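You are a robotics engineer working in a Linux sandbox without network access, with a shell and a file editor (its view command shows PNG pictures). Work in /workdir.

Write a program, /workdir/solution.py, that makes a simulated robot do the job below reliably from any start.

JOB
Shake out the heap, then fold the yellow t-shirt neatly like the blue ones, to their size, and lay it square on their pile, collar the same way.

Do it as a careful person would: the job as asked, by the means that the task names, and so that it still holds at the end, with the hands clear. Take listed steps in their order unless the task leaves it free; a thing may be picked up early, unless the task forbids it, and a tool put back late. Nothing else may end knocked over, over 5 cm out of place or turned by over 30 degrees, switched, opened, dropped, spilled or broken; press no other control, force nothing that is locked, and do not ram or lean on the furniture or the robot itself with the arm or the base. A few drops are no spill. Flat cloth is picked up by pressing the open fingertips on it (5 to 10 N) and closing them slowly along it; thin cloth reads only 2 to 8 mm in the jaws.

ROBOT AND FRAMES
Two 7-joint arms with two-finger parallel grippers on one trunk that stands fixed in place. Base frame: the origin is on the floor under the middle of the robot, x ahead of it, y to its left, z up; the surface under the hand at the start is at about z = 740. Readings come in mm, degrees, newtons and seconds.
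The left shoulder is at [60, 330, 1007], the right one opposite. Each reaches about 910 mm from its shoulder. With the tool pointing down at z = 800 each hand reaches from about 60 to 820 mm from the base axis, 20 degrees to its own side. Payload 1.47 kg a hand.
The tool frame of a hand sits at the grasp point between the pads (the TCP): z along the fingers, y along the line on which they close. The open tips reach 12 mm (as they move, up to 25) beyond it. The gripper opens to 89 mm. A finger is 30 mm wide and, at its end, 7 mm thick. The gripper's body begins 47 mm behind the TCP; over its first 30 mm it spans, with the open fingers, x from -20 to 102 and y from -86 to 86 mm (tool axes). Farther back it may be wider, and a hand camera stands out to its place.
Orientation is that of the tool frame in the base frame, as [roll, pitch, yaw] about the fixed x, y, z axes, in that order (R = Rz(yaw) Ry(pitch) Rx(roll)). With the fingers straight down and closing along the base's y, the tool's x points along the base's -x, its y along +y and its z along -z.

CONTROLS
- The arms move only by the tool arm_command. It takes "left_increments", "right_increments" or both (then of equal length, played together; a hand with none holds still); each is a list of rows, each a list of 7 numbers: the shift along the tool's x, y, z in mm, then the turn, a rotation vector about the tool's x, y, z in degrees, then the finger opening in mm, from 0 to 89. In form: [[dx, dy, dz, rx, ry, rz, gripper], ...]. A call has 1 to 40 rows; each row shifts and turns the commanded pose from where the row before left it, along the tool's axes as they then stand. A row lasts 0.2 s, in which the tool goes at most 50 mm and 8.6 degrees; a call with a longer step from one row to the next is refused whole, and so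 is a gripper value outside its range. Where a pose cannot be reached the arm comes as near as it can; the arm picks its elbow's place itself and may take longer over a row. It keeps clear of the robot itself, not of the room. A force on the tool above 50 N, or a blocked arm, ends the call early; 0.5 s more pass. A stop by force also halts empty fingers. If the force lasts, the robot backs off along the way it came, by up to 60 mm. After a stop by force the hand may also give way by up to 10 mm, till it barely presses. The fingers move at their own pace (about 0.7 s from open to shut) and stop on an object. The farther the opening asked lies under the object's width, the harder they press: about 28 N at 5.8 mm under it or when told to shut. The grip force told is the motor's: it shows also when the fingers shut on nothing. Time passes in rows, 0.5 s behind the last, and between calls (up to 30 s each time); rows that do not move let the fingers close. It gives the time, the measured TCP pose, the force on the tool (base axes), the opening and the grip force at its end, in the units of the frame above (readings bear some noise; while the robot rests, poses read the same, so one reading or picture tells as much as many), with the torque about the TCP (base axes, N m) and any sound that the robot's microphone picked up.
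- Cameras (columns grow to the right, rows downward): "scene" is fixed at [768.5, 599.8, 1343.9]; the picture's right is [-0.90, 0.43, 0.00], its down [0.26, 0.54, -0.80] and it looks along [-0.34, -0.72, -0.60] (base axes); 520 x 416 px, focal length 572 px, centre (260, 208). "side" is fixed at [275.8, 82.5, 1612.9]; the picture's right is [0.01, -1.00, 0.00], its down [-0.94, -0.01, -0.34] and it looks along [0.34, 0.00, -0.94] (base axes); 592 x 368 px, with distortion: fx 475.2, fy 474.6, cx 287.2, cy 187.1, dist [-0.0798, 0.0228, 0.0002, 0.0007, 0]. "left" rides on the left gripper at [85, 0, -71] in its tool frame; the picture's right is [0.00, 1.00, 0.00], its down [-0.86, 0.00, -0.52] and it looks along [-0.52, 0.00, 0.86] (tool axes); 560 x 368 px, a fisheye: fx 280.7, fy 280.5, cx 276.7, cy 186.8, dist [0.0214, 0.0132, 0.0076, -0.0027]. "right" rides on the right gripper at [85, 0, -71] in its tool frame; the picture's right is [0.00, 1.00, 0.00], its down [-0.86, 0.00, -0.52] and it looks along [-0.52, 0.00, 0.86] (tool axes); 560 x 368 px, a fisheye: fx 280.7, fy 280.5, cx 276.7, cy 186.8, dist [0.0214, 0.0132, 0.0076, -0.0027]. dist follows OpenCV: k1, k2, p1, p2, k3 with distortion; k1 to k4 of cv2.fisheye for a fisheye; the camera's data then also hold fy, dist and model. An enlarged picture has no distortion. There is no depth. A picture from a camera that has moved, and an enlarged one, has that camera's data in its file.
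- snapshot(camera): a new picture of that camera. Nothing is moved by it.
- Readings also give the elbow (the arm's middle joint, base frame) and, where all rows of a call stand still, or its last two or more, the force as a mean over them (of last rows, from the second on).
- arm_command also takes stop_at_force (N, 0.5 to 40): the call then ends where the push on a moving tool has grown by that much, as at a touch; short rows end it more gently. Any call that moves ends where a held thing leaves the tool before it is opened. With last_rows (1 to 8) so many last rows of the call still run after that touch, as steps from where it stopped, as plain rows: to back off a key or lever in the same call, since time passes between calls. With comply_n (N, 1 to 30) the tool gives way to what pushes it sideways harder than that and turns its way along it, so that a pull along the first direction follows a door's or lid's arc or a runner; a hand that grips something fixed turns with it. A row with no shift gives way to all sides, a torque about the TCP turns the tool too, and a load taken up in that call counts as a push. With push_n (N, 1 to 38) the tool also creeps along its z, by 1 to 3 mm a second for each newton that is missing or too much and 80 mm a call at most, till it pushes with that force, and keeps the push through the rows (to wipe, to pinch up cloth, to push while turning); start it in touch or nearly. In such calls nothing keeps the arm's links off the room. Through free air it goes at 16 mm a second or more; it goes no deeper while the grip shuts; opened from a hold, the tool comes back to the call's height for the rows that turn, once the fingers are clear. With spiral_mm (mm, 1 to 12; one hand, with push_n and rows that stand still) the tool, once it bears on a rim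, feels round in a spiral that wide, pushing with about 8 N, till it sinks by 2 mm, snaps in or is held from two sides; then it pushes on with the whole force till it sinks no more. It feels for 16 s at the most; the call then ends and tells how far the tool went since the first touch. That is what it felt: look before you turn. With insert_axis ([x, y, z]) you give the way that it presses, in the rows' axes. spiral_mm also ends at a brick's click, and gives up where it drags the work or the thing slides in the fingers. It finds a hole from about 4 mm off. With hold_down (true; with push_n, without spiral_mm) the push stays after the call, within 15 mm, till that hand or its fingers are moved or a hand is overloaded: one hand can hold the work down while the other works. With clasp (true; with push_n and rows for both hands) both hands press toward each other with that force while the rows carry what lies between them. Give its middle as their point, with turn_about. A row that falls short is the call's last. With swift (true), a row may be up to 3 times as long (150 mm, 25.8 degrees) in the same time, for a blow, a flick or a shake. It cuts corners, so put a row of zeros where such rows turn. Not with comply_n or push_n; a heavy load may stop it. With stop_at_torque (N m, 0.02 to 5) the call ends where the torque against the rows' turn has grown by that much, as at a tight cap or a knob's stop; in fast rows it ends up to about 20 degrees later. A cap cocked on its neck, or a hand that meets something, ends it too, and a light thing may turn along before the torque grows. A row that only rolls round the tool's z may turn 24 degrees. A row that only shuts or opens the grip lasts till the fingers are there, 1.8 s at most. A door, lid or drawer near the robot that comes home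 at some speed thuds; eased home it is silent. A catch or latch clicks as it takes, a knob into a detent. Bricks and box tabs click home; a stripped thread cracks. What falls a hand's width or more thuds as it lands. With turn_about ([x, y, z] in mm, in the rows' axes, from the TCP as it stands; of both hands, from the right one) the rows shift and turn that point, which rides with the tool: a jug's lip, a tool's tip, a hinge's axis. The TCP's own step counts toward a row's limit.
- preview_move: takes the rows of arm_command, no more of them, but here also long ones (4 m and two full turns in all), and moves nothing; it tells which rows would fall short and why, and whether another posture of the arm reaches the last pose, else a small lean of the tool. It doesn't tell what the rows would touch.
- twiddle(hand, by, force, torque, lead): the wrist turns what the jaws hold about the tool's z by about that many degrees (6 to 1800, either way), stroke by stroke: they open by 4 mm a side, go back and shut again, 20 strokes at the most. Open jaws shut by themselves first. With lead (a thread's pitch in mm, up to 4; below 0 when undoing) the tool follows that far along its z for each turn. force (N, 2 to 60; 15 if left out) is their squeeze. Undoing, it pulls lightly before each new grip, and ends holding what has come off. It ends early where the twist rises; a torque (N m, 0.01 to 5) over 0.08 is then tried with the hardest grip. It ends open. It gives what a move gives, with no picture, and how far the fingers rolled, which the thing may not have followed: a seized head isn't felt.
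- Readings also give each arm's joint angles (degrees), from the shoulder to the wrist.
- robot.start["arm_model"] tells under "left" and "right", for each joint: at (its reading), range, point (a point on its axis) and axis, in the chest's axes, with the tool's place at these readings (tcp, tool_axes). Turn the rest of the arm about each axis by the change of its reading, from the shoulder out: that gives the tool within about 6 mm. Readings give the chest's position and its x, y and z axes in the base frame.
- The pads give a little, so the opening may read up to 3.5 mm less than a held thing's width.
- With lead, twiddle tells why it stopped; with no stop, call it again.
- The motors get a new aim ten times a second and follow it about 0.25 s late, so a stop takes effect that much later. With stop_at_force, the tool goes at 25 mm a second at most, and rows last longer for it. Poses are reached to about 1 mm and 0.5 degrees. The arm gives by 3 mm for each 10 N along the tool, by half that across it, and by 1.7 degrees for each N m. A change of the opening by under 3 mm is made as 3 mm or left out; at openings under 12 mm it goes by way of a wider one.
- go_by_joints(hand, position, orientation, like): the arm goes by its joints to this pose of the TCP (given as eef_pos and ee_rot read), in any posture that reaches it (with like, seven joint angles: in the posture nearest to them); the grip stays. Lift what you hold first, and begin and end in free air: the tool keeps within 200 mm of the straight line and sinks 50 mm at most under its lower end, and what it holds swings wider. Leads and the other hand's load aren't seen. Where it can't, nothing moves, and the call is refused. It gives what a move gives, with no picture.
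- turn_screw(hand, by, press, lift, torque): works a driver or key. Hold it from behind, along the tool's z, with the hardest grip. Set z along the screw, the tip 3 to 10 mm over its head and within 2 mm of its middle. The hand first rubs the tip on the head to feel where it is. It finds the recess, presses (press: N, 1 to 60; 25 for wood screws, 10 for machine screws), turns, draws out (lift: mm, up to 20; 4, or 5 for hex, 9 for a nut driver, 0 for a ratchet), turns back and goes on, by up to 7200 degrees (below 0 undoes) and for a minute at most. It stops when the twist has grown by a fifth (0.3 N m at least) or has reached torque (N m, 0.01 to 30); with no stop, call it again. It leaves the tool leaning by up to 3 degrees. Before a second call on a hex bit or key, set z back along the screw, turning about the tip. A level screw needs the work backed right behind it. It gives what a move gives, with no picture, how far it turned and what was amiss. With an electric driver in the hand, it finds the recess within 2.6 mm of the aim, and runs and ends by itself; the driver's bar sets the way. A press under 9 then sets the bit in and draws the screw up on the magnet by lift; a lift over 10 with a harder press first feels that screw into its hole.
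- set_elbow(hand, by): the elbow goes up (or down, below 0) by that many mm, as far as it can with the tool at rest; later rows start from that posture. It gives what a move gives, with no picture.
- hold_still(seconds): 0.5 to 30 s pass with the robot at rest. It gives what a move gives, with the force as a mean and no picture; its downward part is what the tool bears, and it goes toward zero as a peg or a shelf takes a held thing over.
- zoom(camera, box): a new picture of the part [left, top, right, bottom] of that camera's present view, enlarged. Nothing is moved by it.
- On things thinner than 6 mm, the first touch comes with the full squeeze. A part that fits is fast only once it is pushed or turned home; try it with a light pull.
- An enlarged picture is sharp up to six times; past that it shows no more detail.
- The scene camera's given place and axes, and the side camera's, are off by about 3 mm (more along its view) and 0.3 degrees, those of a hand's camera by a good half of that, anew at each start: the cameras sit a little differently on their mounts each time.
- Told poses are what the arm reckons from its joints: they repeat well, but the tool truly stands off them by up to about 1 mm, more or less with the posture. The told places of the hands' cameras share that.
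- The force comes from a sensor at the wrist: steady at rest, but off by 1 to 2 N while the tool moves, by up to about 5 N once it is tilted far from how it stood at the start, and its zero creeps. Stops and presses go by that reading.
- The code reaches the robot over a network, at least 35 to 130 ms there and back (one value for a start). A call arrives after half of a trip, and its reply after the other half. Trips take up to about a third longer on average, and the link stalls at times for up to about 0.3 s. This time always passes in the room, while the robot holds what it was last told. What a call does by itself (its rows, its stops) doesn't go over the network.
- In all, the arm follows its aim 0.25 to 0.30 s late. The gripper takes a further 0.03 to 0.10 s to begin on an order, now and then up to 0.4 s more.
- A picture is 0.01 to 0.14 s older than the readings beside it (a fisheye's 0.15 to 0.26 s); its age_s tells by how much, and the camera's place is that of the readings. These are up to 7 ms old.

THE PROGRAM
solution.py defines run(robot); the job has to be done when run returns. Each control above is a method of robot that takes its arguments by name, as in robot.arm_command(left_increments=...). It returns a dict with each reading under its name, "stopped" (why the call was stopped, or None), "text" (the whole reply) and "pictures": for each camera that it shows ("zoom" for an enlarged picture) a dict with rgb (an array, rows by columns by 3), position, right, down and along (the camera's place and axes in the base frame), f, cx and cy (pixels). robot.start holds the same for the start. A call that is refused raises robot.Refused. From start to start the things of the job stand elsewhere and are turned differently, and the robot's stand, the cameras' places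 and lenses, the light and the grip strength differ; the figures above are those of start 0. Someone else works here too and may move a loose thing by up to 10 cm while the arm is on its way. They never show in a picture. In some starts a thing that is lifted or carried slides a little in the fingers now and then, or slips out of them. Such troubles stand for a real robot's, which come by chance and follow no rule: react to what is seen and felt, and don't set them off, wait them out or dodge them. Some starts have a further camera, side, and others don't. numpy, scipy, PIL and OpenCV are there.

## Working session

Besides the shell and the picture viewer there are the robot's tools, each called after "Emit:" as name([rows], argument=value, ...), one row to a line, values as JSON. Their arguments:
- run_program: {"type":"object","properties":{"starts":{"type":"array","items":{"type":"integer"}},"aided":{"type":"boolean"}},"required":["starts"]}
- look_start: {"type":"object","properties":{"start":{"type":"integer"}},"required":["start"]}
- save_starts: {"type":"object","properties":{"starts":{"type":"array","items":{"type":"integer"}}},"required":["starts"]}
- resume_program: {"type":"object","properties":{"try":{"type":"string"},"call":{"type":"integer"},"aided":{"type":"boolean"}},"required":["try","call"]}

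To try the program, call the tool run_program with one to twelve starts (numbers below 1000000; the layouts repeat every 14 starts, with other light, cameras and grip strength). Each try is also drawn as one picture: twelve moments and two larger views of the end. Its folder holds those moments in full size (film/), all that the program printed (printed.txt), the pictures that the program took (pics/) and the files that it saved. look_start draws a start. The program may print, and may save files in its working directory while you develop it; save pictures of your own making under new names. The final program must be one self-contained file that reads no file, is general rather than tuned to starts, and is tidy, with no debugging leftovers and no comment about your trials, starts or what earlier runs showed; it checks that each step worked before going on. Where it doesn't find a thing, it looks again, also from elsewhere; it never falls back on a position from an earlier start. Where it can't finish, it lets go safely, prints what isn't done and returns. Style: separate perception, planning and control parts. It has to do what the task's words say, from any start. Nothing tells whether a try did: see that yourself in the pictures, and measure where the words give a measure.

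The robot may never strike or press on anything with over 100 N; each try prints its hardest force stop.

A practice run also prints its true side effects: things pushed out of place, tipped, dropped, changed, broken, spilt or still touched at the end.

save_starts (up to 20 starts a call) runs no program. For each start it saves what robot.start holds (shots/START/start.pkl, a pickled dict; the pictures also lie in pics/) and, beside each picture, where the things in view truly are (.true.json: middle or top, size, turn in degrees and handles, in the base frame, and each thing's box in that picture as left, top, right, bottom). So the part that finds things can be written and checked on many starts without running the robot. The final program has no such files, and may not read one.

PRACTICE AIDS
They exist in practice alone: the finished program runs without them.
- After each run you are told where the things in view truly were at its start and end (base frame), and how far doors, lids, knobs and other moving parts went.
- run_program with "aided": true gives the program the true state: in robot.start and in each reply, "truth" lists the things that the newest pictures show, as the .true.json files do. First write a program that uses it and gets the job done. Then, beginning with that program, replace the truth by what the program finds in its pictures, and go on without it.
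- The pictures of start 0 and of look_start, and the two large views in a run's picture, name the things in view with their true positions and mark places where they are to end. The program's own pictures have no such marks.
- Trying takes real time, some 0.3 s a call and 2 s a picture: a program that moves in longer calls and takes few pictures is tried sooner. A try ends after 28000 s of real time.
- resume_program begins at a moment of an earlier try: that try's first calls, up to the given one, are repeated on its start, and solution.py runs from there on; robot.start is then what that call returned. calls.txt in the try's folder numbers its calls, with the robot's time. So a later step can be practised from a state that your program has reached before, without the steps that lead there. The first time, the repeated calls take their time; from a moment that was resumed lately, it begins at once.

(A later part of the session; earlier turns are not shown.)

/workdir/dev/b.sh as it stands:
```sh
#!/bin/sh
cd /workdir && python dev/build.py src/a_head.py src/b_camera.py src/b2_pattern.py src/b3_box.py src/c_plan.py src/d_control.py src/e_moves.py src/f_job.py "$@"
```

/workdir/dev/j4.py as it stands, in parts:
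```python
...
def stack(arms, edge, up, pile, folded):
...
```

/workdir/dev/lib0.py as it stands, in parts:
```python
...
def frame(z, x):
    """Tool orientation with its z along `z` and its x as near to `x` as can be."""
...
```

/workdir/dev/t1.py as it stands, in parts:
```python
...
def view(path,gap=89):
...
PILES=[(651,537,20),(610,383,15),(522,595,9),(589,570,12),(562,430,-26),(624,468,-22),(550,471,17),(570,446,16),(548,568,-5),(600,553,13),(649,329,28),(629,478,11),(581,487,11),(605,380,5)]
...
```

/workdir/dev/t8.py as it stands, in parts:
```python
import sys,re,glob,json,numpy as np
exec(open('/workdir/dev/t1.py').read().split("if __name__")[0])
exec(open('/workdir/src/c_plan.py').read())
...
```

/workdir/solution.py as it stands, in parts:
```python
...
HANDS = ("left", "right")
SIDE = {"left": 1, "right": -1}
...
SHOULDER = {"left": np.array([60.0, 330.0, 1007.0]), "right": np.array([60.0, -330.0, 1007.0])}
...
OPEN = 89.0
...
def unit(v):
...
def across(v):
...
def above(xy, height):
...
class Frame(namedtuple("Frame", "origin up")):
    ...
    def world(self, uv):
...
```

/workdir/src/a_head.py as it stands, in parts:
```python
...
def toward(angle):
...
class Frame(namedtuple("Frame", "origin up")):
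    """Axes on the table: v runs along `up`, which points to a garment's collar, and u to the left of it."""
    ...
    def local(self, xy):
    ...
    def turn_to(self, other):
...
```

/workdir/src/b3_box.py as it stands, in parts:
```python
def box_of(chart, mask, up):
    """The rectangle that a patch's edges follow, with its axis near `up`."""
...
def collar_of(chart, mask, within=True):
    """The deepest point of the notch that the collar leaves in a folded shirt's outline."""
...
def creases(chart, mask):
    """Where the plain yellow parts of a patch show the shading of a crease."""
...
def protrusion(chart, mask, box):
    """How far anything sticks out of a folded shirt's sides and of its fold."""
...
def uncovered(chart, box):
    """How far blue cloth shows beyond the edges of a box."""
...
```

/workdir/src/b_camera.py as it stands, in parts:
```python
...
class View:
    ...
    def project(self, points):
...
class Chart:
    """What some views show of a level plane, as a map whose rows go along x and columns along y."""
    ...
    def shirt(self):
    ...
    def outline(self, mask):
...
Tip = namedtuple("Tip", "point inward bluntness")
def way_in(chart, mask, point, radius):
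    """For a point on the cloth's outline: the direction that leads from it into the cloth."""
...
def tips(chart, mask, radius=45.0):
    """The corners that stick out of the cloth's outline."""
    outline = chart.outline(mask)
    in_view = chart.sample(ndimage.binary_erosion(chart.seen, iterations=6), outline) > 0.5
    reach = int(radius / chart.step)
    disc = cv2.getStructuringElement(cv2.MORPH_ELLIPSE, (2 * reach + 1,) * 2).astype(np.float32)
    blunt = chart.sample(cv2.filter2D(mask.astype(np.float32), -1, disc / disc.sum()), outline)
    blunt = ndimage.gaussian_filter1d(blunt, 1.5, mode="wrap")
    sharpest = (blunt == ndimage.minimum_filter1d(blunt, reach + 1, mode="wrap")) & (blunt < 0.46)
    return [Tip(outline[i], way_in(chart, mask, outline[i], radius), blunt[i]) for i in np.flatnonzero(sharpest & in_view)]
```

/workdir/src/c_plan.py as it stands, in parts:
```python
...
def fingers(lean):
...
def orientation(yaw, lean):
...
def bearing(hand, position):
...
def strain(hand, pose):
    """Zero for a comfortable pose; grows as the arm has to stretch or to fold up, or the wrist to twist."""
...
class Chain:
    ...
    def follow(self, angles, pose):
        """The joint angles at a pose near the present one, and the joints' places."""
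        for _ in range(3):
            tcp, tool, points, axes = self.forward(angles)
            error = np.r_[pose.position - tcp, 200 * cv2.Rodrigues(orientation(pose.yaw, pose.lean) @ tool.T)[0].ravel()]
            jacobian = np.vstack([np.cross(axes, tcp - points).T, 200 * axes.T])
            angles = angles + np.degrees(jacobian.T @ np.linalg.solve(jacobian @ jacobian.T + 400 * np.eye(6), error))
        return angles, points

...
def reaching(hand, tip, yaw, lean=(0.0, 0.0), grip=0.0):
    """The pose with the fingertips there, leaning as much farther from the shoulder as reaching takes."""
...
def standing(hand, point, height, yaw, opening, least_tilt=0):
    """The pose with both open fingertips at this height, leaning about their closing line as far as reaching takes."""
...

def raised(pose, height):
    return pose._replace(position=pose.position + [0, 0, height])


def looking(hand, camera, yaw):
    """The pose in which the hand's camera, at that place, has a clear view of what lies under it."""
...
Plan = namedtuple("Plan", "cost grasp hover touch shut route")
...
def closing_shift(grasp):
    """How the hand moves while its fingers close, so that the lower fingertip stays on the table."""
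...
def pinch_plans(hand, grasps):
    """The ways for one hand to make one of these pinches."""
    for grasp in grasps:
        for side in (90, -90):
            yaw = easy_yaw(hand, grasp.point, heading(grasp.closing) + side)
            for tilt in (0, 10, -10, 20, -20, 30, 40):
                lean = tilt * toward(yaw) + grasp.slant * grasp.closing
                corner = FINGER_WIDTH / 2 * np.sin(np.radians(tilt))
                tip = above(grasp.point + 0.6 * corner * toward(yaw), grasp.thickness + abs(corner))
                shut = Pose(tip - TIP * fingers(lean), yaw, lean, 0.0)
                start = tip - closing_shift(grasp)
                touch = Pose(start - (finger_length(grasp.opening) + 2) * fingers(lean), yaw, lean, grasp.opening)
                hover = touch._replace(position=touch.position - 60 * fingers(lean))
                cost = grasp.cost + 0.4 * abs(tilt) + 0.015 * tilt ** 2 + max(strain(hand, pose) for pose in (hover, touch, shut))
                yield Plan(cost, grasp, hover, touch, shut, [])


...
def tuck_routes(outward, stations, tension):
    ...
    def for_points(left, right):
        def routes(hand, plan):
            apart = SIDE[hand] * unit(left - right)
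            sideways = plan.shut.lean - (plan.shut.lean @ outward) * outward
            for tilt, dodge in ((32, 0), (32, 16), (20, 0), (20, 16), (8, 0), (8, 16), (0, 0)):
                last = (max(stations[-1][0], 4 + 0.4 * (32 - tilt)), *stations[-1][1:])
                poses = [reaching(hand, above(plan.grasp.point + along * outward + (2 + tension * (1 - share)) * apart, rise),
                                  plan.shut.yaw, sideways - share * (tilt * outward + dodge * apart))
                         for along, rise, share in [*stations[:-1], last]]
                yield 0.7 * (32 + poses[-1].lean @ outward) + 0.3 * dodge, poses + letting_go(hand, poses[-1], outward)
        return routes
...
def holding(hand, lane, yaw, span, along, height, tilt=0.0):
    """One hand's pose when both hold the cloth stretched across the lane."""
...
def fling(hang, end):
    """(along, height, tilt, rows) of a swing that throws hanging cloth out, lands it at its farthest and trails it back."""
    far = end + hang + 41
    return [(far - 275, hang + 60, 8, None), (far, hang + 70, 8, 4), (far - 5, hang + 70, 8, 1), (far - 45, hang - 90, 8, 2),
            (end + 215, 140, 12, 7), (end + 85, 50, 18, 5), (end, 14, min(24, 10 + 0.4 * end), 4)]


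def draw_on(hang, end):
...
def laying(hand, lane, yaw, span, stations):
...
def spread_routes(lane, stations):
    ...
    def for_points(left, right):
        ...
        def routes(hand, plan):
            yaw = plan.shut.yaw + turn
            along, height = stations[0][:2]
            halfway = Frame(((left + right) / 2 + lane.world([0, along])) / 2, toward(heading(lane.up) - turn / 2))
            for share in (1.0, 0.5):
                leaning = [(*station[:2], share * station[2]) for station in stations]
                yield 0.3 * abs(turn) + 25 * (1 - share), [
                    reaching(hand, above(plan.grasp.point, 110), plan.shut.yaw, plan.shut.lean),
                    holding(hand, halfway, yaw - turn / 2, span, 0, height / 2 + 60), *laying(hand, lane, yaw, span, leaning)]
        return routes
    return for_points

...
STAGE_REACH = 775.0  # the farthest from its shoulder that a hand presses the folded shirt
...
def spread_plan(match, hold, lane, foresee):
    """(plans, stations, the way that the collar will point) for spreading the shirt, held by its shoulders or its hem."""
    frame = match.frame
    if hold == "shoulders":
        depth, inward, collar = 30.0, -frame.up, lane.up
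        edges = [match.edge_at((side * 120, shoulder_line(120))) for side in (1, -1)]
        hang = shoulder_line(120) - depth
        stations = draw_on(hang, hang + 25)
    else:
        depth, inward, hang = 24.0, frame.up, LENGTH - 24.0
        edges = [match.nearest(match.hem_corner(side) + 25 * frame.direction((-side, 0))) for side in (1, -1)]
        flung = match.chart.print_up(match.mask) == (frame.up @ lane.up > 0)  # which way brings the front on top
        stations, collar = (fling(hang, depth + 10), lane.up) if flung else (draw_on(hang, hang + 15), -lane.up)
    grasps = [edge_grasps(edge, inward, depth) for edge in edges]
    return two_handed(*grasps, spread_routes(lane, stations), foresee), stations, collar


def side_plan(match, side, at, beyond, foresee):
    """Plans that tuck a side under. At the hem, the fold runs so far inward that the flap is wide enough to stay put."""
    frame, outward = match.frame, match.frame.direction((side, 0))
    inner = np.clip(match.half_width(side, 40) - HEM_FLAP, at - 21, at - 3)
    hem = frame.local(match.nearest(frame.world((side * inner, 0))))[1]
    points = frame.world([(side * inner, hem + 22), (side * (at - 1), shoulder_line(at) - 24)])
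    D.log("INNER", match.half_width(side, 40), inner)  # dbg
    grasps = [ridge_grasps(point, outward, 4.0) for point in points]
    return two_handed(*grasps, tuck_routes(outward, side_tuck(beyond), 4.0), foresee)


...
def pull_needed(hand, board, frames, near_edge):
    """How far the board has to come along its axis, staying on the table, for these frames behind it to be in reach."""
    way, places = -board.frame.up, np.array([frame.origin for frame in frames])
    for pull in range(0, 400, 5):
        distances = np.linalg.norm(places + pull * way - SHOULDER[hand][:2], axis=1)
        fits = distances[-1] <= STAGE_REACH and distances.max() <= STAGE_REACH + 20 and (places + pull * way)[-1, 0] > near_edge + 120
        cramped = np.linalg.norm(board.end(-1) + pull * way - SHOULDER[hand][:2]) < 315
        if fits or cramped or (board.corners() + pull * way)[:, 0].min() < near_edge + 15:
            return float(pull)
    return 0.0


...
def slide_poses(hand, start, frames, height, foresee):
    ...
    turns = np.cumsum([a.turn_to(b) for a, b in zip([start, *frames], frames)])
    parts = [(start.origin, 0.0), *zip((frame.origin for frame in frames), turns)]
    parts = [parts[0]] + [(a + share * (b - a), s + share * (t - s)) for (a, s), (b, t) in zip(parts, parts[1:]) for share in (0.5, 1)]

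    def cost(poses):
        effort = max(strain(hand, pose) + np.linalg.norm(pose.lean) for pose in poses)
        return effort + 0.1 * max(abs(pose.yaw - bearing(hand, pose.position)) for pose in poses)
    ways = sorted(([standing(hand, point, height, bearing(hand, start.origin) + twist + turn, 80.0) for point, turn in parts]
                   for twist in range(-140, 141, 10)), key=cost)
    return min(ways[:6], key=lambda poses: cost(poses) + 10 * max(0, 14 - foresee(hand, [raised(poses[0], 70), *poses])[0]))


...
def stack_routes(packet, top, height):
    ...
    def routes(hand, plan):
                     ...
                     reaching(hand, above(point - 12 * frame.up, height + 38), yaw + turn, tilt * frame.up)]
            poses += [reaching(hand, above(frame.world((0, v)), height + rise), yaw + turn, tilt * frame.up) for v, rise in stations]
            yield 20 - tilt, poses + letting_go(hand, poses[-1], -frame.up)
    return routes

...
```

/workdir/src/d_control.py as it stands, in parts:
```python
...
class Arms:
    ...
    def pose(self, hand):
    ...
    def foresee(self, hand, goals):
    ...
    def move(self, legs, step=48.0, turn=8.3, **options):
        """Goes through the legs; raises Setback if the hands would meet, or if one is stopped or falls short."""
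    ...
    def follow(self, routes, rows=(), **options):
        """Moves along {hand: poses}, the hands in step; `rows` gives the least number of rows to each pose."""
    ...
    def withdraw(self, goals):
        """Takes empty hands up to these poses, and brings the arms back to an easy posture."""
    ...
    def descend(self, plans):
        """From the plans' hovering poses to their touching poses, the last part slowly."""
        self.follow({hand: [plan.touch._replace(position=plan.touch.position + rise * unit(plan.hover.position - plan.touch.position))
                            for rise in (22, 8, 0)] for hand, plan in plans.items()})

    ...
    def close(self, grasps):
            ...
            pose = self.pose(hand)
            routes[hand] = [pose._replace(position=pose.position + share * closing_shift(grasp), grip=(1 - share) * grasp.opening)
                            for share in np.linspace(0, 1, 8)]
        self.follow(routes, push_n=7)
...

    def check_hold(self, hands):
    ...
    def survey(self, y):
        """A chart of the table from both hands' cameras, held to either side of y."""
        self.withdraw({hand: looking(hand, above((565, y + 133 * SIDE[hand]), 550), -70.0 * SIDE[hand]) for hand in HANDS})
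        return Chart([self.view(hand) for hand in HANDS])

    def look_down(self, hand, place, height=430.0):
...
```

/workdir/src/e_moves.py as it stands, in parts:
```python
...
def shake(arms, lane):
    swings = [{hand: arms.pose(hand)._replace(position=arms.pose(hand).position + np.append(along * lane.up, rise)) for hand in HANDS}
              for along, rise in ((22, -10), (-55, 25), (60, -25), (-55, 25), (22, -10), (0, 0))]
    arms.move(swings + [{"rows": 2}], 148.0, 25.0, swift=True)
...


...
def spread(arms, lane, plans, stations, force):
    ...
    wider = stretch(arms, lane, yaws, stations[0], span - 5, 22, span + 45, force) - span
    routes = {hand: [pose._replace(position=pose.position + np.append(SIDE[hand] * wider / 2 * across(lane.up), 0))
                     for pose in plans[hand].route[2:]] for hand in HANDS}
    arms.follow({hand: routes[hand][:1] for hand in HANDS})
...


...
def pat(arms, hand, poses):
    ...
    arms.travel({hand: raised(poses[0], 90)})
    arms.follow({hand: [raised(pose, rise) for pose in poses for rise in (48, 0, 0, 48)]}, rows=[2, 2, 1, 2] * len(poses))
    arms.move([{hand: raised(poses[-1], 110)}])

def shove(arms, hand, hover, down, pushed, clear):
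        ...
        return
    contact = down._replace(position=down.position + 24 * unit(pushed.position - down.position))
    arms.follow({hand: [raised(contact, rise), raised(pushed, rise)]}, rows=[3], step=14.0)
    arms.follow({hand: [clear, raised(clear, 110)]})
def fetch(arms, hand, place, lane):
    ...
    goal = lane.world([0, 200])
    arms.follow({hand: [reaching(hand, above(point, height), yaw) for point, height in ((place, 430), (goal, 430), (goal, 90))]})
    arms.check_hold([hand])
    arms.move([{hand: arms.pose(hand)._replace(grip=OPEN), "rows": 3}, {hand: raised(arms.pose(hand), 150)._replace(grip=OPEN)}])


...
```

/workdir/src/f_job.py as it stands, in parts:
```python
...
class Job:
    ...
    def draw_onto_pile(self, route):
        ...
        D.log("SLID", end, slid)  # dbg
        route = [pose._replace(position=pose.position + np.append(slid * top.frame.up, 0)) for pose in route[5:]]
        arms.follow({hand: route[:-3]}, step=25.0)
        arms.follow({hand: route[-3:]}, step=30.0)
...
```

```bash
cd /workdir; cp -r src old/src_v5; python - <<'E'
def rep(p,*pairs):
    s=open(p).read()
    for a,b in pairs:
        assert s.count(a)==1,(p,a,s.count(a))
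        s=s.replace(a,b)
    open(p,'w').write(s)
rep('src/b_camera.py',('''    return [Tip(outline[i], way_in(chart, mask, outline[i], radius), blunt[i]) for i in np.flatnonzero(sharpest & in_view)]
''','''    return [Tip(outline[i], way_in(chart, mask, outline[i], radius), blunt[i])
            for i in np.flatnonzero(sharpest & in_view)]
'''))
rep('src/c_plan.py',
('''            error = np.r_[pose.position - tcp, 200 * cv2.Rodrigues(orientation(pose.yaw, pose.lean) @ tool.T)[0].ravel()]
''','''            turn = cv2.Rodrigues(orientation(pose.yaw, pose.lean) @ tool.T)[0].ravel()
            error = np.r_[pose.position - tcp, 200 * turn]
'''),
('''def raised(pose, height):
    return pose._replace(position=pose.position + [0, 0, height])
''','''def displaced(pose, offset):
    return pose._replace(position=pose.position + offset)


def raised(pose, height):
    return displaced(pose, [0, 0, height])
'''),
('''                hover = touch._replace(position=touch.position - 60 * fingers(lean))
                cost = grasp.cost + 0.4 * abs(tilt) + 0.015 * tilt ** 2 + max(strain(hand, pose) for pose in (hover, touch, shut))
                yield Plan(cost, grasp, hover, touch, shut, [])
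''','''                hover = displaced(touch, -60 * fingers(lean))
                effort = max(strain(hand, pose) for pose in (hover, touch, shut))
                yield Plan(grasp.cost + 0.4 * abs(tilt) + 0.015 * tilt ** 2 + effort, grasp, hover, touch, shut, [])
'''),
('''                poses = [reaching(hand, above(plan.grasp.point + along * outward + (2 + tension * (1 - share)) * apart, rise),
                                  plan.shut.yaw, sideways - share * (tilt * outward + dodge * apart))
                         for along, rise, share in [*stations[:-1], last]]
''','''                poses = []
                for along, rise, share in [*stations[:-1], last]:
                    point = plan.grasp.point + along * outward + (2 + tension * (1 - share)) * apart
                    lean = sideways - share * (tilt * outward + dodge * apart)
                    poses.append(reaching(hand, above(point, rise), plan.shut.yaw, lean))
'''),
('''    """(along, height, tilt, rows) of a swing that throws hanging cloth out, lands it at its farthest and trails it back."""
''','''    """(along, height, tilt, rows) of a swing that throws hanging cloth out, lands it there and trails it back."""
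'''),
('''    return [(far - 275, hang + 60, 8, None), (far, hang + 70, 8, 4), (far - 5, hang + 70, 8, 1), (far - 45, hang - 90, 8, 2),
            (end + 215, 140, 12, 7), (end + 85, 50, 18, 5), (end, 14, min(24, 10 + 0.4 * end), 4)]
''','''    return [(far - 275, hang + 60, 8, None), (far, hang + 70, 8, 4), (far - 5, hang + 70, 8, 1),
            (far - 45, hang - 90, 8, 2), (end + 215, 140, 12, 7), (end + 85, 50, 18, 5),
            (end, 14, min(24, 10 + 0.4 * end), 4)]
'''),
('''                    holding(hand, halfway, yaw - turn / 2, span, 0, height / 2 + 60), *laying(hand, lane, yaw, span, leaning)]
''','''                    holding(hand, halfway, yaw - turn / 2, span, 0, height / 2 + 60),
                    *laying(hand, lane, yaw, span, leaning)]
'''),
('''    """(plans, stations, the way that the collar will point) for spreading the shirt, held by its shoulders or its hem."""
''','''    """(plans, stations, where the collar will point) for spreading the shirt, held by its shoulders or its hem."""
'''),
('''    """Plans that tuck a side under. At the hem, the fold runs so far inward that the flap is wide enough to stay put."""
''','''    """Plans that tuck a side under. At the hem, the fold runs inward till the flap is wide enough to stay put."""
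'''),
('''        distances = np.linalg.norm(places + pull * way - SHOULDER[hand][:2], axis=1)
        fits = distances[-1] <= STAGE_REACH and distances.max() <= STAGE_REACH + 20 and (places + pull * way)[-1, 0] > near_edge + 120
''','''        pulled = places + pull * way
        distances = np.linalg.norm(pulled - SHOULDER[hand][:2], axis=1)
        fits = distances[-1] <= STAGE_REACH and distances.max() <= STAGE_REACH + 20 and pulled[-1, 0] > near_edge + 120
'''),
('''    parts = [(start.origin, 0.0), *zip((frame.origin for frame in frames), turns)]
    parts = [parts[0]] + [(a + share * (b - a), s + share * (t - s)) for (a, s), (b, t) in zip(parts, parts[1:]) for share in (0.5, 1)]
''','''    stops = [(start.origin, 0.0), *zip((frame.origin for frame in frames), turns)]
    parts = stops[:1] + [(a + share * (b - a), s + share * (t - s))
                         for (a, s), (b, t) in zip(stops, stops[1:]) for share in (0.5, 1)]
'''),
('''    ways = sorted(([standing(hand, point, height, bearing(hand, start.origin) + twist + turn, 80.0) for point, turn in parts]
                   for twist in range(-140, 141, 10)), key=cost)
    return min(ways[:6], key=lambda poses: cost(poses) + 10 * max(0, 14 - foresee(hand, [raised(poses[0], 70), *poses])[0]))
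''','''
    def joint_cost(poses):
        return 10 * max(0, 14 - foresee(hand, [raised(poses[0], 70), *poses])[0])
    ways = sorted(([standing(hand, point, height, yaw + turn, 80.0) for point, turn in parts]
                   for yaw in bearing(hand, start.origin) + np.arange(-140, 141, 10)), key=cost)
    return min(ways[:6], key=lambda poses: cost(poses) + joint_cost(poses))
'''),
('''            poses += [reaching(hand, above(frame.world((0, v)), height + rise), yaw + turn, tilt * frame.up) for v, rise in stations]
''','''            poses += [reaching(hand, above(frame.world((0, v)), height + rise), yaw + turn, tilt * frame.up)
                      for v, rise in stations]
'''))
rep('src/d_control.py',
('''        self.follow({hand: [plan.touch._replace(position=plan.touch.position + rise * unit(plan.hover.position - plan.touch.position))
''','''        self.follow({hand: [displaced(plan.touch, rise * unit(plan.hover.position - plan.touch.position))
'''),
('''            routes[hand] = [pose._replace(position=pose.position + share * closing_shift(grasp), grip=(1 - share) * grasp.opening)
''','''            routes[hand] = [displaced(pose, share * closing_shift(grasp))._replace(grip=(1 - share) * grasp.opening)
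'''),
('''        self.withdraw({hand: looking(hand, above((565, y + 133 * SIDE[hand]), 550), -70.0 * SIDE[hand]) for hand in HANDS})
''','''        self.withdraw({hand: looking(hand, above((565, y + 133 * SIDE[hand]), 550), -70.0 * SIDE[hand])
                       for hand in HANDS})
'''))
rep('src/e_moves.py',
('''    swings = [{hand: arms.pose(hand)._replace(position=arms.pose(hand).position + np.append(along * lane.up, rise)) for hand in HANDS}
''','''    swings = [{hand: displaced(arms.pose(hand), np.append(along * lane.up, rise)) for hand in HANDS}
'''),
('''    routes = {hand: [pose._replace(position=pose.position + np.append(SIDE[hand] * wider / 2 * across(lane.up), 0))
''','''    routes = {hand: [displaced(pose, np.append(SIDE[hand] * wider / 2 * across(lane.up), 0))
'''),
('''    contact = down._replace(position=down.position + 24 * unit(pushed.position - down.position))
''','''    contact = displaced(down, 24 * unit(pushed.position - down.position))
'''),
('''    arms.follow({hand: [raised(pose, rise) for pose in poses for rise in (48, 0, 0, 48)]}, rows=[2, 2, 1, 2] * len(poses))
''','''    pats = [raised(pose, rise) for pose in poses for rise in (48, 0, 0, 48)]
    arms.follow({hand: pats}, rows=[2, 2, 1, 2] * len(poses))
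'''),
('''    arms.follow({hand: [reaching(hand, above(point, height), yaw) for point, height in ((place, 430), (goal, 430), (goal, 90))]})
    arms.check_hold([hand])
    arms.move([{hand: arms.pose(hand)._replace(grip=OPEN), "rows": 3}, {hand: raised(arms.pose(hand), 150)._replace(grip=OPEN)}])
''','''    arms.follow({hand: [reaching(hand, tip, yaw) for tip in (above(place, 430), above(goal, 430), above(goal, 90))]})
    arms.check_hold([hand])
    opened = arms.pose(hand)._replace(grip=OPEN)
    arms.follow({hand: [opened, raised(opened, 150)]}, rows=[3])
'''))
rep('src/f_job.py',
('''        route = [pose._replace(position=pose.position + np.append(slid * top.frame.up, 0)) for pose in route[5:]]
''','''        route = [displaced(pose, np.append(slid * top.frame.up, 0)) for pose in route[5:]]
'''))
E
sh dev/b.sh -final; awk 'length>120{print FNR": "$0}' solution.py;  timeout 500 python dev/mock.py "[3,4]" 2>&1 | grep -v reach | tail -20; cp solution.py old/final_v1.py
```

```text
== layout 3 class 2
The yellow t-shirt lies folded on the pile.
t 246.6 cpu 16
== layout 4 class 1
The yellow t-shirt lies folded on the pile.
t 207.7 cpu 20
```

Emit:
run_program(starts=[200,201,202,203,204,205,206,207,208,209,210,211])

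```text
start 200: the program ran to its end; ended at 308 s after 161 calls; force stops 0; side effects: none; picture: runs/025_start200/film.png
truly, at the start (base frame, mm): yellow t-shirt middle [552.0, 26.0, 772.0], its own corners (two of the hem, then the upper outer ends) [[631.0, 31.0, 741.0], [559.0, 22.0, 741.0], [503.0, 124.0, 741.0], [607.0, -51.0, 741.0]], the middle of its top edge [468.0, 48.0, 745.0], 20% lying open; folded blue t-shirt middle [562.0, 430.0, 779.0], turned -116.0 degrees; napkin middle [620.0, -375.0, 753.0], its own corners [[577.0, -342.0, 741.0], [625.0, -281.0, 743.0], [789.0, -352.0, 741.0], [544.0, -497.0, 741.0]], 41% lying open; folded blue t-shirt middle [571.0, 434.0, 758.0], turned -118.0 degrees; white laundry board middle [569.0, 431.0, 744.0], turned -117.0 degrees
truly, at the end (base frame, mm): yellow t-shirt middle [565.0, 429.0, 800.0], its own corners (two of the hem, then the upper outer ends) [[661.0, 414.0, 798.0], [632.0, 358.0, 797.0], [615.0, 413.0, 798.0], [592.0, 393.0, 796.0]], the middle of its top edge [665.0, 379.0, 789.0], 29% lying open; folded blue t-shirt middle [562.0, 430.0, 779.0], turned -116.0 degrees; folded blue t-shirt middle [571.0, 434.0, 758.0], turned -118.0 degrees
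The yellow t-shirt lies folded on the pile.

start 201: the program ran to its end; ended at 328 s after 165 calls; force stops 0; side effects: none; picture: runs/025_start201/film.png
truly, at the start (base frame, mm): yellow t-shirt middle [558.0, 44.0, 772.0], its own corners (two of the hem, then the upper outer ends) [[479.0, 40.0, 741.0], [551.0, 49.0, 741.0], [607.0, -54.0, 741.0], [503.0, 121.0, 741.0]], the middle of its top edge [642.0, 22.0, 745.0], 20% lying open; napkin middle [619.0, -375.0, 753.0], its own corners [[577.0, -343.0, 741.0], [625.0, -281.0, 743.0], [789.0, -353.0, 741.0], [544.0, -497.0, 741.0]], 41% lying open
truly, at the end (base frame, mm): yellow t-shirt middle [616.0, 476.0, 801.0], its own corners (two of the hem, then the upper outer ends) [[701.0, 465.0, 799.0], [697.0, 434.0, 803.0], [671.0, 499.0, 803.0], [646.0, 420.0, 807.0]], the middle of its top edge [722.0, 437.0, 791.0], 28% lying open
The yellow t-shirt lies folded on the pile.

start 202: the program ran to its end; ended at 333 s after 176 calls; force stops 0; side effects: none; picture: runs/025_start202/film.png
truly, at the start (base frame, mm): yellow t-shirt middle [552.0, 26.0, 772.0], its own corners (two of the hem, then the upper outer ends) [[631.0, 31.0, 741.0], [559.0, 22.0, 741.0], [503.0, 124.0, 741.0], [607.0, -51.0, 741.0]], the middle of its top edge [468.0, 48.0, 745.0], 20% lying open; napkin middle [620.0, -375.0, 753.0], its own corners [[577.0, -342.0, 741.0], [625.0, -281.0, 743.0], [789.0, -352.0, 741.0], [544.0, -497.0, 741.0]], 41% lying open; folded blue t-shirt middle [550.0, 471.0, 779.0], turned -73.0 degrees; folded blue t-shirt middle [559.0, 483.0, 758.0], turned -76.0 degrees; white laundry board middle [554.0, 477.0, 744.0],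 turned -75.0 degrees
truly, at the end (base frame, mm): yellow t-shirt middle [536.0, 464.0, 800.0], its own corners (two of the hem, then the upper outer ends) [[623.0, 496.0, 796.0], [619.0, 458.0, 799.0], [569.0, 489.0, 803.0], [595.0, 440.0, 798.0]], the middle of its top edge [647.0, 503.0, 791.0], 29% lying open; folded blue t-shirt middle [546.0, 470.0, 779.0], turned -73.0 degrees; folded blue t-shirt middle [556.0, 481.0, 758.0], turned -75.0 degrees; white laundry board middle [550.0, 476.0, 744.0], turned -74.0 degrees
The yellow t-shirt lies folded on the pile.

start 203: the program ran to its end; ended at 346 s after 175 calls; force stops 0; side effects: none; picture: runs/025_start203/film.png
truly, at the start (base frame, mm): yellow t-shirt middle [552.0, 26.0, 772.0], its own corners (two of the hem, then the upper outer ends) [[631.0, 31.0, 741.0], [559.0, 22.0, 741.0], [503.0, 124.0, 741.0], [607.0, -51.0, 741.0]], the middle of its top edge [468.0, 48.0, 745.0], 20% lying open; folded blue t-shirt middle [570.0, 446.0, 779.0], turned -74.0 degrees; folded blue t-shirt middle [580.0, 458.0, 758.0], turned -77.0 degrees; white laundry board middle [574.0, 452.0, 744.0], turned -75.0 degrees; napkin middle [620.0, -375.0, 753.0], its own corners [[577.0, -342.0, 741.0], [625.0, -281.0, 743.0], [789.0, -352.0, 741.0], [544.0, -497.0, 741.0]], 41% lying open
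truly, at the end (base frame, mm): yellow t-shirt middle [560.0, 442.0, 800.0], its own corners (two of the hem, then the upper outer ends) [[636.0, 499.0, 799.0], [660.0, 434.0, 794.0], [614.0, 435.0, 806.0], [591.0, 454.0, 803.0]], the middle of its top edge [669.0, 472.0, 791.0], 28% lying open; folded blue t-shirt middle [568.0, 444.0, 779.0], turned -75.0 degrees; folded blue t-shirt middle [581.0, 457.0, 758.0], turned -78.0 degrees
The yellow t-shirt lies folded on the pile.

start 204: the program ran to its end; ended at 353 s after 179 calls; force stops 0; side effects: none; picture: runs/025_start204/film.png
truly, at the start (base frame, mm): yellow t-shirt middle [554.0, 148.0, 775.0], its own corners (two of the hem, then the upper outer ends) [[562.0, 192.0, 741.0], [582.0, 142.0, 742.0], [564.0, 33.0, 741.0], [497.0, 188.0, 741.0]], the middle of its top edge [554.0, 119.0, 796.0], 18% lying open; folded blue t-shirt middle [548.0, 568.0, 779.0], turned -95.0 degrees; napkin middle [619.0, -275.0, 753.0], its own corners [[577.0, -242.0, 741.0], [625.0, -181.0, 743.0], [789.0, -252.0, 741.0], [544.0, -397.0, 741.0]], 41% lying open; folded blue t-shirt middle [558.0, 566.0, 758.0], turned -98.0 degrees; white laundry board middle [553.0, 572.0, 744.0], turned -97.0 degrees
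truly, at the end (base frame, mm): yellow t-shirt middle [542.0, 571.0, 801.0], its own corners (two of the hem, then the upper outer ends) [[631.0, 598.0, 807.0], [616.0, 534.0, 806.0], [599.0, 594.0, 797.0], [577.0, 534.0, 807.0]], the middle of its top edge [644.0, 552.0, 795.0], 29% lying open; folded blue t-shirt middle [539.0, 571.0, 779.0], turned -97.0 degrees; folded blue t-shirt middle [555.0, 568.0, 758.0], turned -98.0 degrees
The yellow t-shirt lies folded on the pile.

start 205: the program ran to its end; ended at 595 s after 275 calls; force stops 0; side effects: none; picture: runs/025_start205/film.png
truly, at the start (base frame, mm): yellow t-shirt middle [555.0, 148.0, 775.0], its own corners (two of the hem, then the upper outer ends) [[562.0, 192.0, 741.0], [582.0, 142.0, 742.0], [564.0, 32.0, 741.0], [497.0, 188.0, 741.0]], the middle of its top edge [554.0, 118.0, 796.0], 18% lying open; napkin middle [619.0, -275.0, 753.0], its own corners [[577.0, -243.0, 741.0], [625.0, -181.0, 743.0], [789.0, -253.0, 741.0], [544.0, -397.0, 741.0]], 41% lying open
truly, at the end (base frame, mm): yellow t-shirt middle [588.0, 560.0, 800.0], its own corners (two of the hem, then the upper outer ends) [[668.0, 606.0, 797.0], [681.0, 554.0, 800.0], [618.0, 588.0, 801.0], [645.0, 532.0, 799.0]], the middle of its top edge [702.0, 589.0, 791.0], 29% lying open; folded blue t-shirt middle [595.0, 553.0, 779.0], turned -77.0 degrees
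The yellow t-shirt lies folded on the pile.

start 206: the program ran to its end; ended at 347 s after 176 calls; force stops 0; side effects: none; picture: runs/025_start206/film.png
truly, at the start (base frame, mm): yellow t-shirt middle [558.0, 44.0, 772.0], its own corners (two of the hem, then the upper outer ends) [[479.0, 40.0, 741.0], [551.0, 49.0, 741.0], [607.0, -54.0, 741.0], [503.0, 121.0, 741.0]], the middle of its top edge [642.0, 22.0, 745.0], 20% lying open; folded blue t-shirt middle [649.0, 329.0, 779.0], turned -62.0 degrees; folded blue t-shirt middle [655.0, 333.0, 758.0], turned -64.0 degrees; napkin middle [620.0, -375.0, 753.0], its own corners [[577.0, -342.0, 741.0], [625.0, -281.0, 743.0], [789.0, -352.0, 741.0], [544.0, -497.0, 741.0]], 41% lying open; white laundry board middle [651.0, 335.0, 744.0], turned -63.0 degrees
truly, at the end (base frame, mm): yellow t-shirt middle [640.0, 325.0, 800.0], its own corners (two of the hem, then the upper outer ends) [[704.0, 388.0, 799.0], [738.0, 317.0, 796.0], [660.0, 383.0, 803.0], [700.0, 312.0, 795.0]], the middle of its top edge [745.0, 379.0, 791.0], 30% lying open
The yellow t-shirt lies folded on the pile.

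start 207: the program ran to its end; ended at 347 s after 164 calls; force stops 0; side effects: none; picture: runs/025_start207/film.png
truly, at the start (base frame, mm): yellow t-shirt middle [555.0, 148.0, 775.0], its own corners (two of the hem, then the upper outer ends) [[562.0, 192.0, 741.0], [582.0, 142.0, 742.0], [564.0, 32.0, 741.0], [497.0, 188.0, 741.0]], the middle of its top edge [554.0, 118.0, 796.0], 18% lying open; folded blue t-shirt middle [629.0, 478.0, 779.0], turned -79.0 degrees; folded blue t-shirt middle [640.0, 490.0, 758.0], turned -82.0 degrees; white laundry board middle [633.0, 483.0, 744.0], turned -81.0 degrees; napkin middle [619.0, -275.0, 753.0], its own corners [[577.0, -243.0, 741.0], [625.0, -181.0, 743.0], [789.0, -253.0, 741.0], [544.0, -397.0, 741.0]], 41% lying open
truly, at the end (base frame, mm): yellow t-shirt middle [624.0, 489.0, 800.0], its own corners (two of the hem, then the upper outer ends) [[693.0, 544.0, 799.0], [717.0, 475.0, 797.0], [657.0, 550.0, 801.0], [677.0, 467.0, 802.0]], the middle of its top edge [736.0, 512.0, 790.0], 29% lying open
The yellow t-shirt lies folded on the pile.

start 208: the program ran to its end; ended at 363 s after 180 calls; force stops 0; side effects: none; picture: runs/025_start208/film.png
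truly, at the start (base frame, mm): yellow t-shirt middle [554.0, 148.0, 775.0], its own corners (two of the hem, then the upper outer ends) [[562.0, 192.0, 741.0], [582.0, 142.0, 742.0], [564.0, 33.0, 741.0], [497.0, 188.0, 741.0]], the middle of its top edge [554.0, 119.0, 796.0], 18% lying open; napkin middle [619.0, -275.0, 753.0], its own corners [[577.0, -242.0, 741.0], [625.0, -181.0, 743.0], [789.0, -252.0, 741.0], [544.0, -397.0, 741.0]], 41% lying open; folded blue t-shirt middle [581.0, 487.0, 779.0], turned -79.0 degrees; folded blue t-shirt middle [592.0, 499.0, 758.0], turned -82.0 degrees
truly, at the end (base frame, mm): yellow t-shirt middle [567.0, 495.0, 800.0], its own corners (two of the hem, then the upper outer ends) [[639.0, 562.0, 797.0], [661.0, 479.0, 796.0], [613.0, 514.0, 794.0], [604.0, 506.0, 806.0]], the middle of its top edge [680.0, 527.0, 791.0], 30% lying open; folded blue t-shirt middle [580.0, 488.0, 779.0], turned -79.0 degrees; folded blue t-shirt middle [591.0, 500.0, 758.0], turned -82.0 degrees
The yellow t-shirt lies folded on the pile.

start 209: the program ran to its end; ended at 759 s after 363 calls; force stops 0; side effects: none; picture: runs/025_start209/film.png
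truly, at the start (base frame, mm): yellow t-shirt middle [558.0, 44.0, 772.0], its own corners (two of the hem, then the upper outer ends) [[479.0, 40.0, 741.0], [551.0, 49.0, 741.0], [607.0, -54.0, 741.0], [503.0, 121.0, 741.0]], the middle of its top edge [642.0, 22.0, 745.0], 20% lying open; napkin middle [619.0, -375.0, 753.0], its own corners [[577.0, -343.0, 741.0], [625.0, -281.0, 743.0], [789.0, -353.0, 741.0], [544.0, -497.0, 741.0]], 41% lying open; folded blue t-shirt middle [605.0, 380.0, 779.0], turned -85.0 degrees; folded blue t-shirt middle [617.0, 388.0, 758.0], turned -87.0 degrees; white laundry board middle [609.0, 385.0, 744.0], turned -86.0 degrees
truly, at the end (base frame, mm): yellow t-shirt middle [598.0, 375.0, 800.0], its own corners (two of the hem, then the upper outer ends) [[684.0, 426.0, 798.0], [687.0, 349.0, 799.0], [644.0, 348.0, 804.0], [656.0, 369.0, 794.0]], the middle of its top edge [711.0, 377.0, 791.0], 30% lying open
setback: the shirt is not neat: a part sticks out, it is not square
setback: no corner of the shirt shows
setback: no corner of the shirt shows
setback: no corner of the shirt shows
The yellow t-shirt lies folded on the pile.

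start 210: the program ran to its end; ended at 321 s after 151 calls; force stops 0; side effects: none; picture: runs/025_start210/film.png
truly, at the start (base frame, mm): yellow t-shirt middle [554.0, 148.0, 775.0], its own corners (two of the hem, then the upper outer ends) [[562.0, 192.0, 741.0], [582.0, 142.0, 742.0], [564.0, 33.0, 741.0], [497.0, 188.0, 741.0]], the middle of its top edge [554.0, 119.0, 796.0], 18% lying open; napkin middle [619.0, -275.0, 753.0], its own corners [[577.0, -242.0, 741.0], [625.0, -181.0, 743.0], [789.0, -252.0, 741.0], [544.0, -397.0, 741.0]], 41% lying open
truly, at the end (base frame, mm): yellow t-shirt middle [639.0, 536.0, 800.0], its own corners (two of the hem, then the upper outer ends) [[697.0, 607.0, 797.0], [729.0, 522.0, 797.0], [667.0, 597.0, 799.0], [701.0, 507.0, 803.0]], the middle of its top edge [756.0, 565.0, 791.0], 30% lying open
The yellow t-shirt lies folded on the pile.

start 211: the program ran to its end; ended at 338 s after 164 calls; force stops 0; side effects: none; picture: runs/025_start211/film.png
truly, at the start (base frame, mm): yellow t-shirt middle [558.0, 44.0, 772.0], its own corners (two of the hem, then the upper outer ends) [[479.0, 40.0, 741.0], [551.0, 49.0, 741.0], [607.0, -54.0, 741.0], [503.0, 121.0, 741.0]], the middle of its top edge [642.0, 22.0, 745.0], 20% lying open; folded blue t-shirt middle [610.0, 383.0, 779.0], turned -75.0 degrees; folded blue t-shirt middle [620.0, 395.0, 758.0], turned -78.0 degrees; white laundry board middle [614.0, 388.0, 744.0], turned -76.0 degrees; napkin middle [620.0, -375.0, 753.0], its own corners [[577.0, -342.0, 741.0], [625.0, -281.0, 743.0], [789.0, -352.0, 741.0], [544.0, -497.0, 741.0]], 41% lying open
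truly, at the end (base frame, mm): yellow t-shirt middle [604.0, 379.0, 801.0], its own corners (two of the hem, then the upper outer ends) [[692.0, 439.0, 798.0], [700.0, 360.0, 799.0], [623.0, 412.0, 807.0], [657.0, 352.0, 799.0]], the middle of its top edge [711.0, 399.0, 791.0], 29% lying open
The yellow t-shirt lies folded on the pile.
```

```bash
cd /workdir; ls runs/025_start200 runs/025_start200/film; ls runs/025_start200/pics | tail -8; cat dev/finals.py; cat dev/t1.py | head -40
```

```text
runs/025_start200:
calls.txt
film
film.png
pics
printed.txt
solution.py

runs/025_start200/film:
00_0s.png
01_17s.png
02_35s.png
03_59s.png
04_80s.png
05_99s.png
06_127s.png
07_160s.png
08_189s.png
09_223s.png
10_263s.png
11_308s.png
173_left.json
173_left.png
180_left.json
180_left.png
190_left.json
190_left.png
193_left.json
193_left.png
# python dev/finals.py run starts : first packet look, final top view, side peek
import sys,glob,cv2,numpy as np
run=sys.argv[1]; tiles=[]
for s in sys.argv[2:]:
    zs=[]
    for f in sorted(glob.glob(f'/workdir/runs/{run}_start{s}/pics/*_zoom.png')):
        zs.append(cv2.imread(f))
    ims=[]
    for im in zs[-2:]:
        h,w=im.shape[:2]; r=int(min(h,w)*0.44); ims.append(cv2.resize(im[h//2-r:h//2+r,w//2-r:w//2+r],(330,330),interpolation=cv2.INTER_AREA))
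    cv2.putText(ims[0],s,(5,25),0,0.8,(255,255,255),2); tiles.append(np.hstack(ims))
while len(tiles)%3: tiles.append(tiles[0]*0)
cv2.imwrite('/workdir/tmp/m1.jpg',np.vstack([np.hstack(tiles[i:i+3]) for i in range(0,len(tiles),3)]),[1,92])
import sys,json,glob; sys.path.insert(0,'/workdir/dev')
exec(''.join(open('/workdir/src/'+p).read() for p in ('a_head.py','b_camera.py','b2_pattern.py','b3_box.py')))
from PIL import Image
def load(path):
    d=json.load(open(path[:-4]+'.json')); d['rgb']=np.array(Image.open(path).convert('RGB')); return d
def grip(d,gap=89):
    A=np.array([d['right'],d['down'],d['along']],float).T @ np.array([[0,1,0],[-.855,0,-.519],[-.519,0,.855]])
    p=np.array(d['position'])-A@[85,0,-71]; half=gap/2
    boxes = [((-18, 18), (s * (half - 3), s * (half + 16)), (-40, 27 - half / 3.6)) for s in (1, -1)]
    boxes += [((-20, 20), (s * (half - 12), s * 95), (-70, -22)) for s in (1, -1)]
    boxes += [((-25, 25), (-70, 70), (-75, -48))]
    return [p + np.array(np.meshgrid(*b)).reshape(3, -1).T @ A.T for b in boxes]
def view(path,gap=89):
    d=load(path); return View(d,grip(d,gap))
PILES=[(651,537,20),(610,383,15),(522,595,9),(589,570,12),(562,430,-26),(624,468,-22),(550,471,17),(570,446,16),(548,568,-5),(600,553,13),(649,329,28),(629,478,11),(581,487,11),(605,380,5)]
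def truth(n):
    out={}
    for f in glob.glob(f'/workdir/shots/{n}/**/*.true.json',recursive=True):
        d=json.load(open(f)); d=d['things'] if isinstance(d,dict) else d
        for t in d: out[t['name']+str(round(t['centre'][2]))]=t
    return out
if __name__=='__main__':
  for n in range(12):
    L=sorted(glob.glob(f'/workdir/runs/014_start{n}/pics/*_left.png')); R=sorted(glob.glob(f'/workdir/runs/014_start{n}/pics/*_right.png'))
    c=Chart([view(L[1]),view(R[1])])
    v=view(L[2]); top=Chart([v],42); m=top.blue(); b=box_of(top,m,[1,0],0.5); nt=b.frame.local(notch_of(top,m))
    base=Chart([v],8); bm=base.board(); bb=box_of(base,bm,b.frame.up)
    T=truth(n); tb=[t for k,t in T.items() if 'board' in k]
    print(n,c.table_corner(),'blue',(b.frame.origin-PILES[n][:2]).round(),round(heading(b.frame.up)-PILES[n][2],1),round(b.width),round(b.length),'notch',nt.round(),'board',round(bb.width),round(bb.length),(bb.frame.origin-tb[0]['centre'][:2]).round() if tb else '',round(heading(bb.frame.up)-tb[0]['yaw']-90,1) if tb else '', 'col',[np.median(x[bm&~base.blue()]).round(2) for x in (base.warm,base.yellow)])
```

View /workdir/runs/025_start209/film.png

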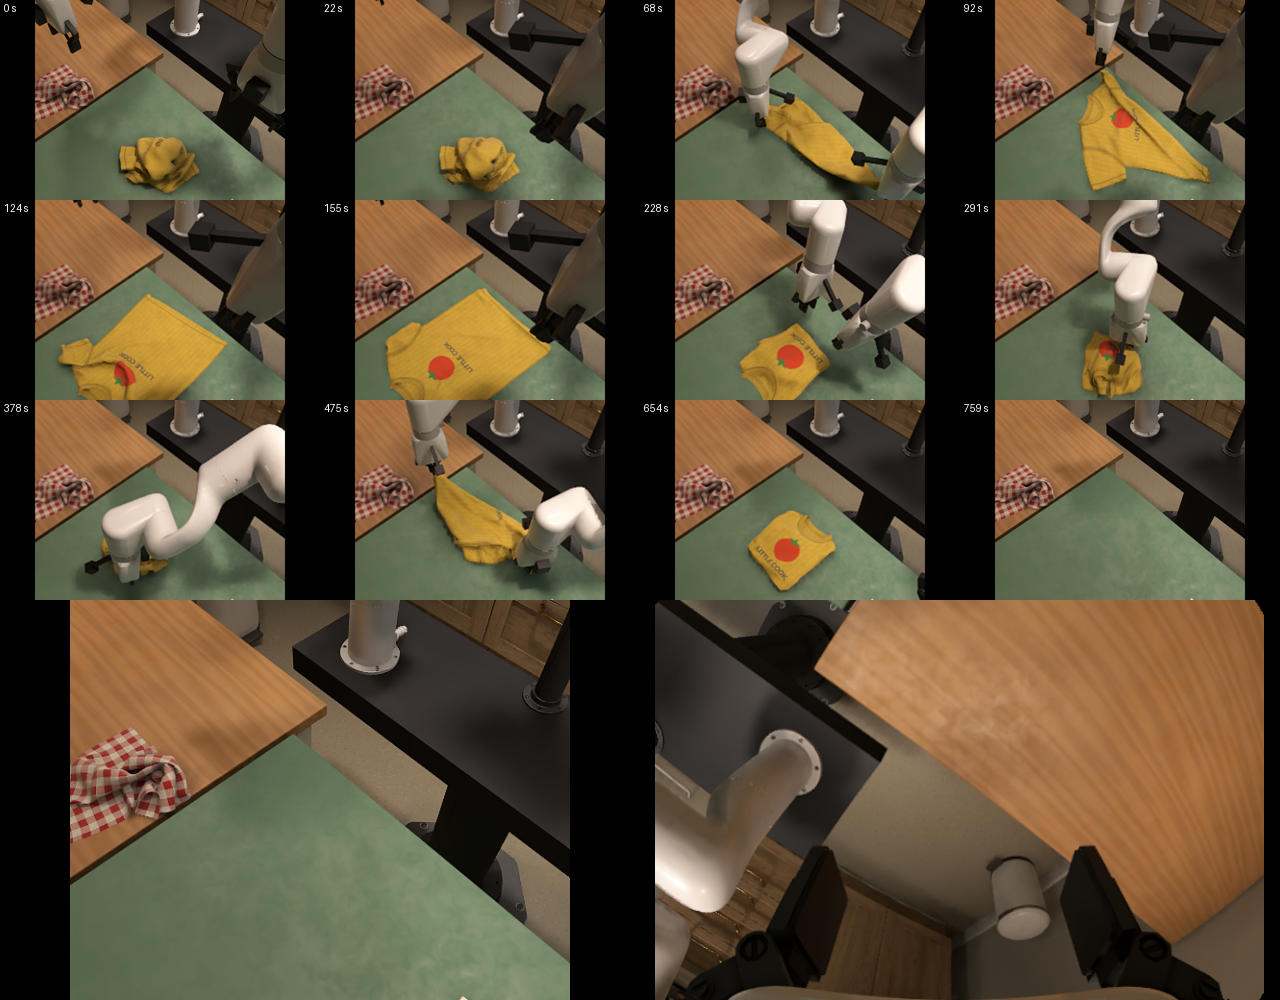

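```bash
cd /workdir; cat > dev/endcheck.py <<'E'
# python dev/endcheck.py run starts : rectified last look of each try + measures against the true blue pose
import sys,glob,re,cv2,numpy as np
run,starts=sys.argv[1],sys.argv[2:]
sys.argv=sys.argv[:1]; __name__='x'
class D:
    log=boxes=staticmethod(lambda *a,**k:None)
exec(open('/workdir/dev/t1.py').read())
tiles=[]
for s in starts:
    L=sorted(glob.glob(f'/workdir/runs/{run}_start{s}/pics/*_left.png'))
    v=view(L[-1]); px,py,pa=PILES[int(s)%14]
    c=Chart([v],64); m=c.shirt(); b=box_of(c,m,toward(pa))
    col=b.frame.local(collar_of(c,m,b.frame.local(c.xy)[...,1]>b.length/2-24))
    f=Frame(np.array([px,py],float),toward(pa))
    print(s,'size',round(b.width),round(b.length),'off',f.local(b.frame.origin).round(),'turn',round(f.turn_to(b.frame),1),'out',round(protrusion(c,m,b)),'fill',round(m.sum()*4/b.width/b.length,2),'collar',col.round(),'uncov',round(uncovered(Chart([v],40),b)),'creases',creases(c,m).sum()*4)
    g=np.arange(-170,170,0.85); uv=np.stack(np.meshgrid(-g,-g),-1); xy=b.frame.world(uv)
    p=v.project(np.concatenate([xy,np.full(xy.shape[:2]+(1,),804.)],-1)).astype(np.float32)
    im=cv2.remap(v.rgb,p,None,cv2.INTER_CUBIC)[:,:,::-1].copy()
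    cv2.putText(im,s,(5,25),0,0.8,(255,255,255),2); tiles.append(im)
while len(tiles)%4: tiles.append(tiles[0]*0)
cv2.imwrite('/workdir/tmp/m1.jpg',np.vstack([np.hstack(tiles[i:i+4]) for i in range(0,len(tiles),4)]),[1,92])
E
python dev/endcheck.py 025 $(seq 200 211)
```

```text
200 size 198 220 off [3. 5.] turn -1.5 out 11 fill 0.89 collar [  0. 102.] uncov 0 creases 2552
201 size 189 218 off [ 5. -1.] turn 4.8 out 11 fill 0.92 collar [  1. 103.] uncov 0 creases 2364
202 size 189 225 off [-1. -8.] turn -0.3 out 8 fill 0.92 collar [  7. 108.] uncov 0 creases 2760
203 size 189 222 off [ 1. -1.] turn -2.2 out 8 fill 0.92 collar [ -3. 104.] uncov 0 creases 2732
204 size 204 215 off [ 3. -3.] turn -1.3 out 9 fill 0.89 collar [ -6. 102.] uncov 0 creases 2212
205 size 192 223 off [12. -2.] turn 2.7 out 4 fill 0.93 collar [ -1. 107.] uncov 0 creases 3340
206 size 197 225 off [-1. -2.] turn -1.2 out 7 fill 0.91 collar [  3. 107.] uncov 0 creases 3720
207 size 188 224 off [15.  0.] turn 2.5 out 6 fill 0.93 collar [ -6. 107.] uncov 0 creases 2184
208 size 197 228 off [ 9. -3.] turn 2.9 out 11 fill 0.91 collar [  2. 109.] uncov 0 creases 3236
209 size 204 221 off [-2. -1.] turn 2.9 out 12 fill 0.89 collar [-16. 105.] uncov 0 creases 3684
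210 size 198 230 off [ 4. -4.] turn -1.7 out 9 fill 0.92 collar [ -9. 111.] uncov 0 creases 2364
211 size 195 220 off [-1. -2.] turn -1.1 out 7 fill 0.92 collar [ -8. 102.] uncov 0 creases 2612
```

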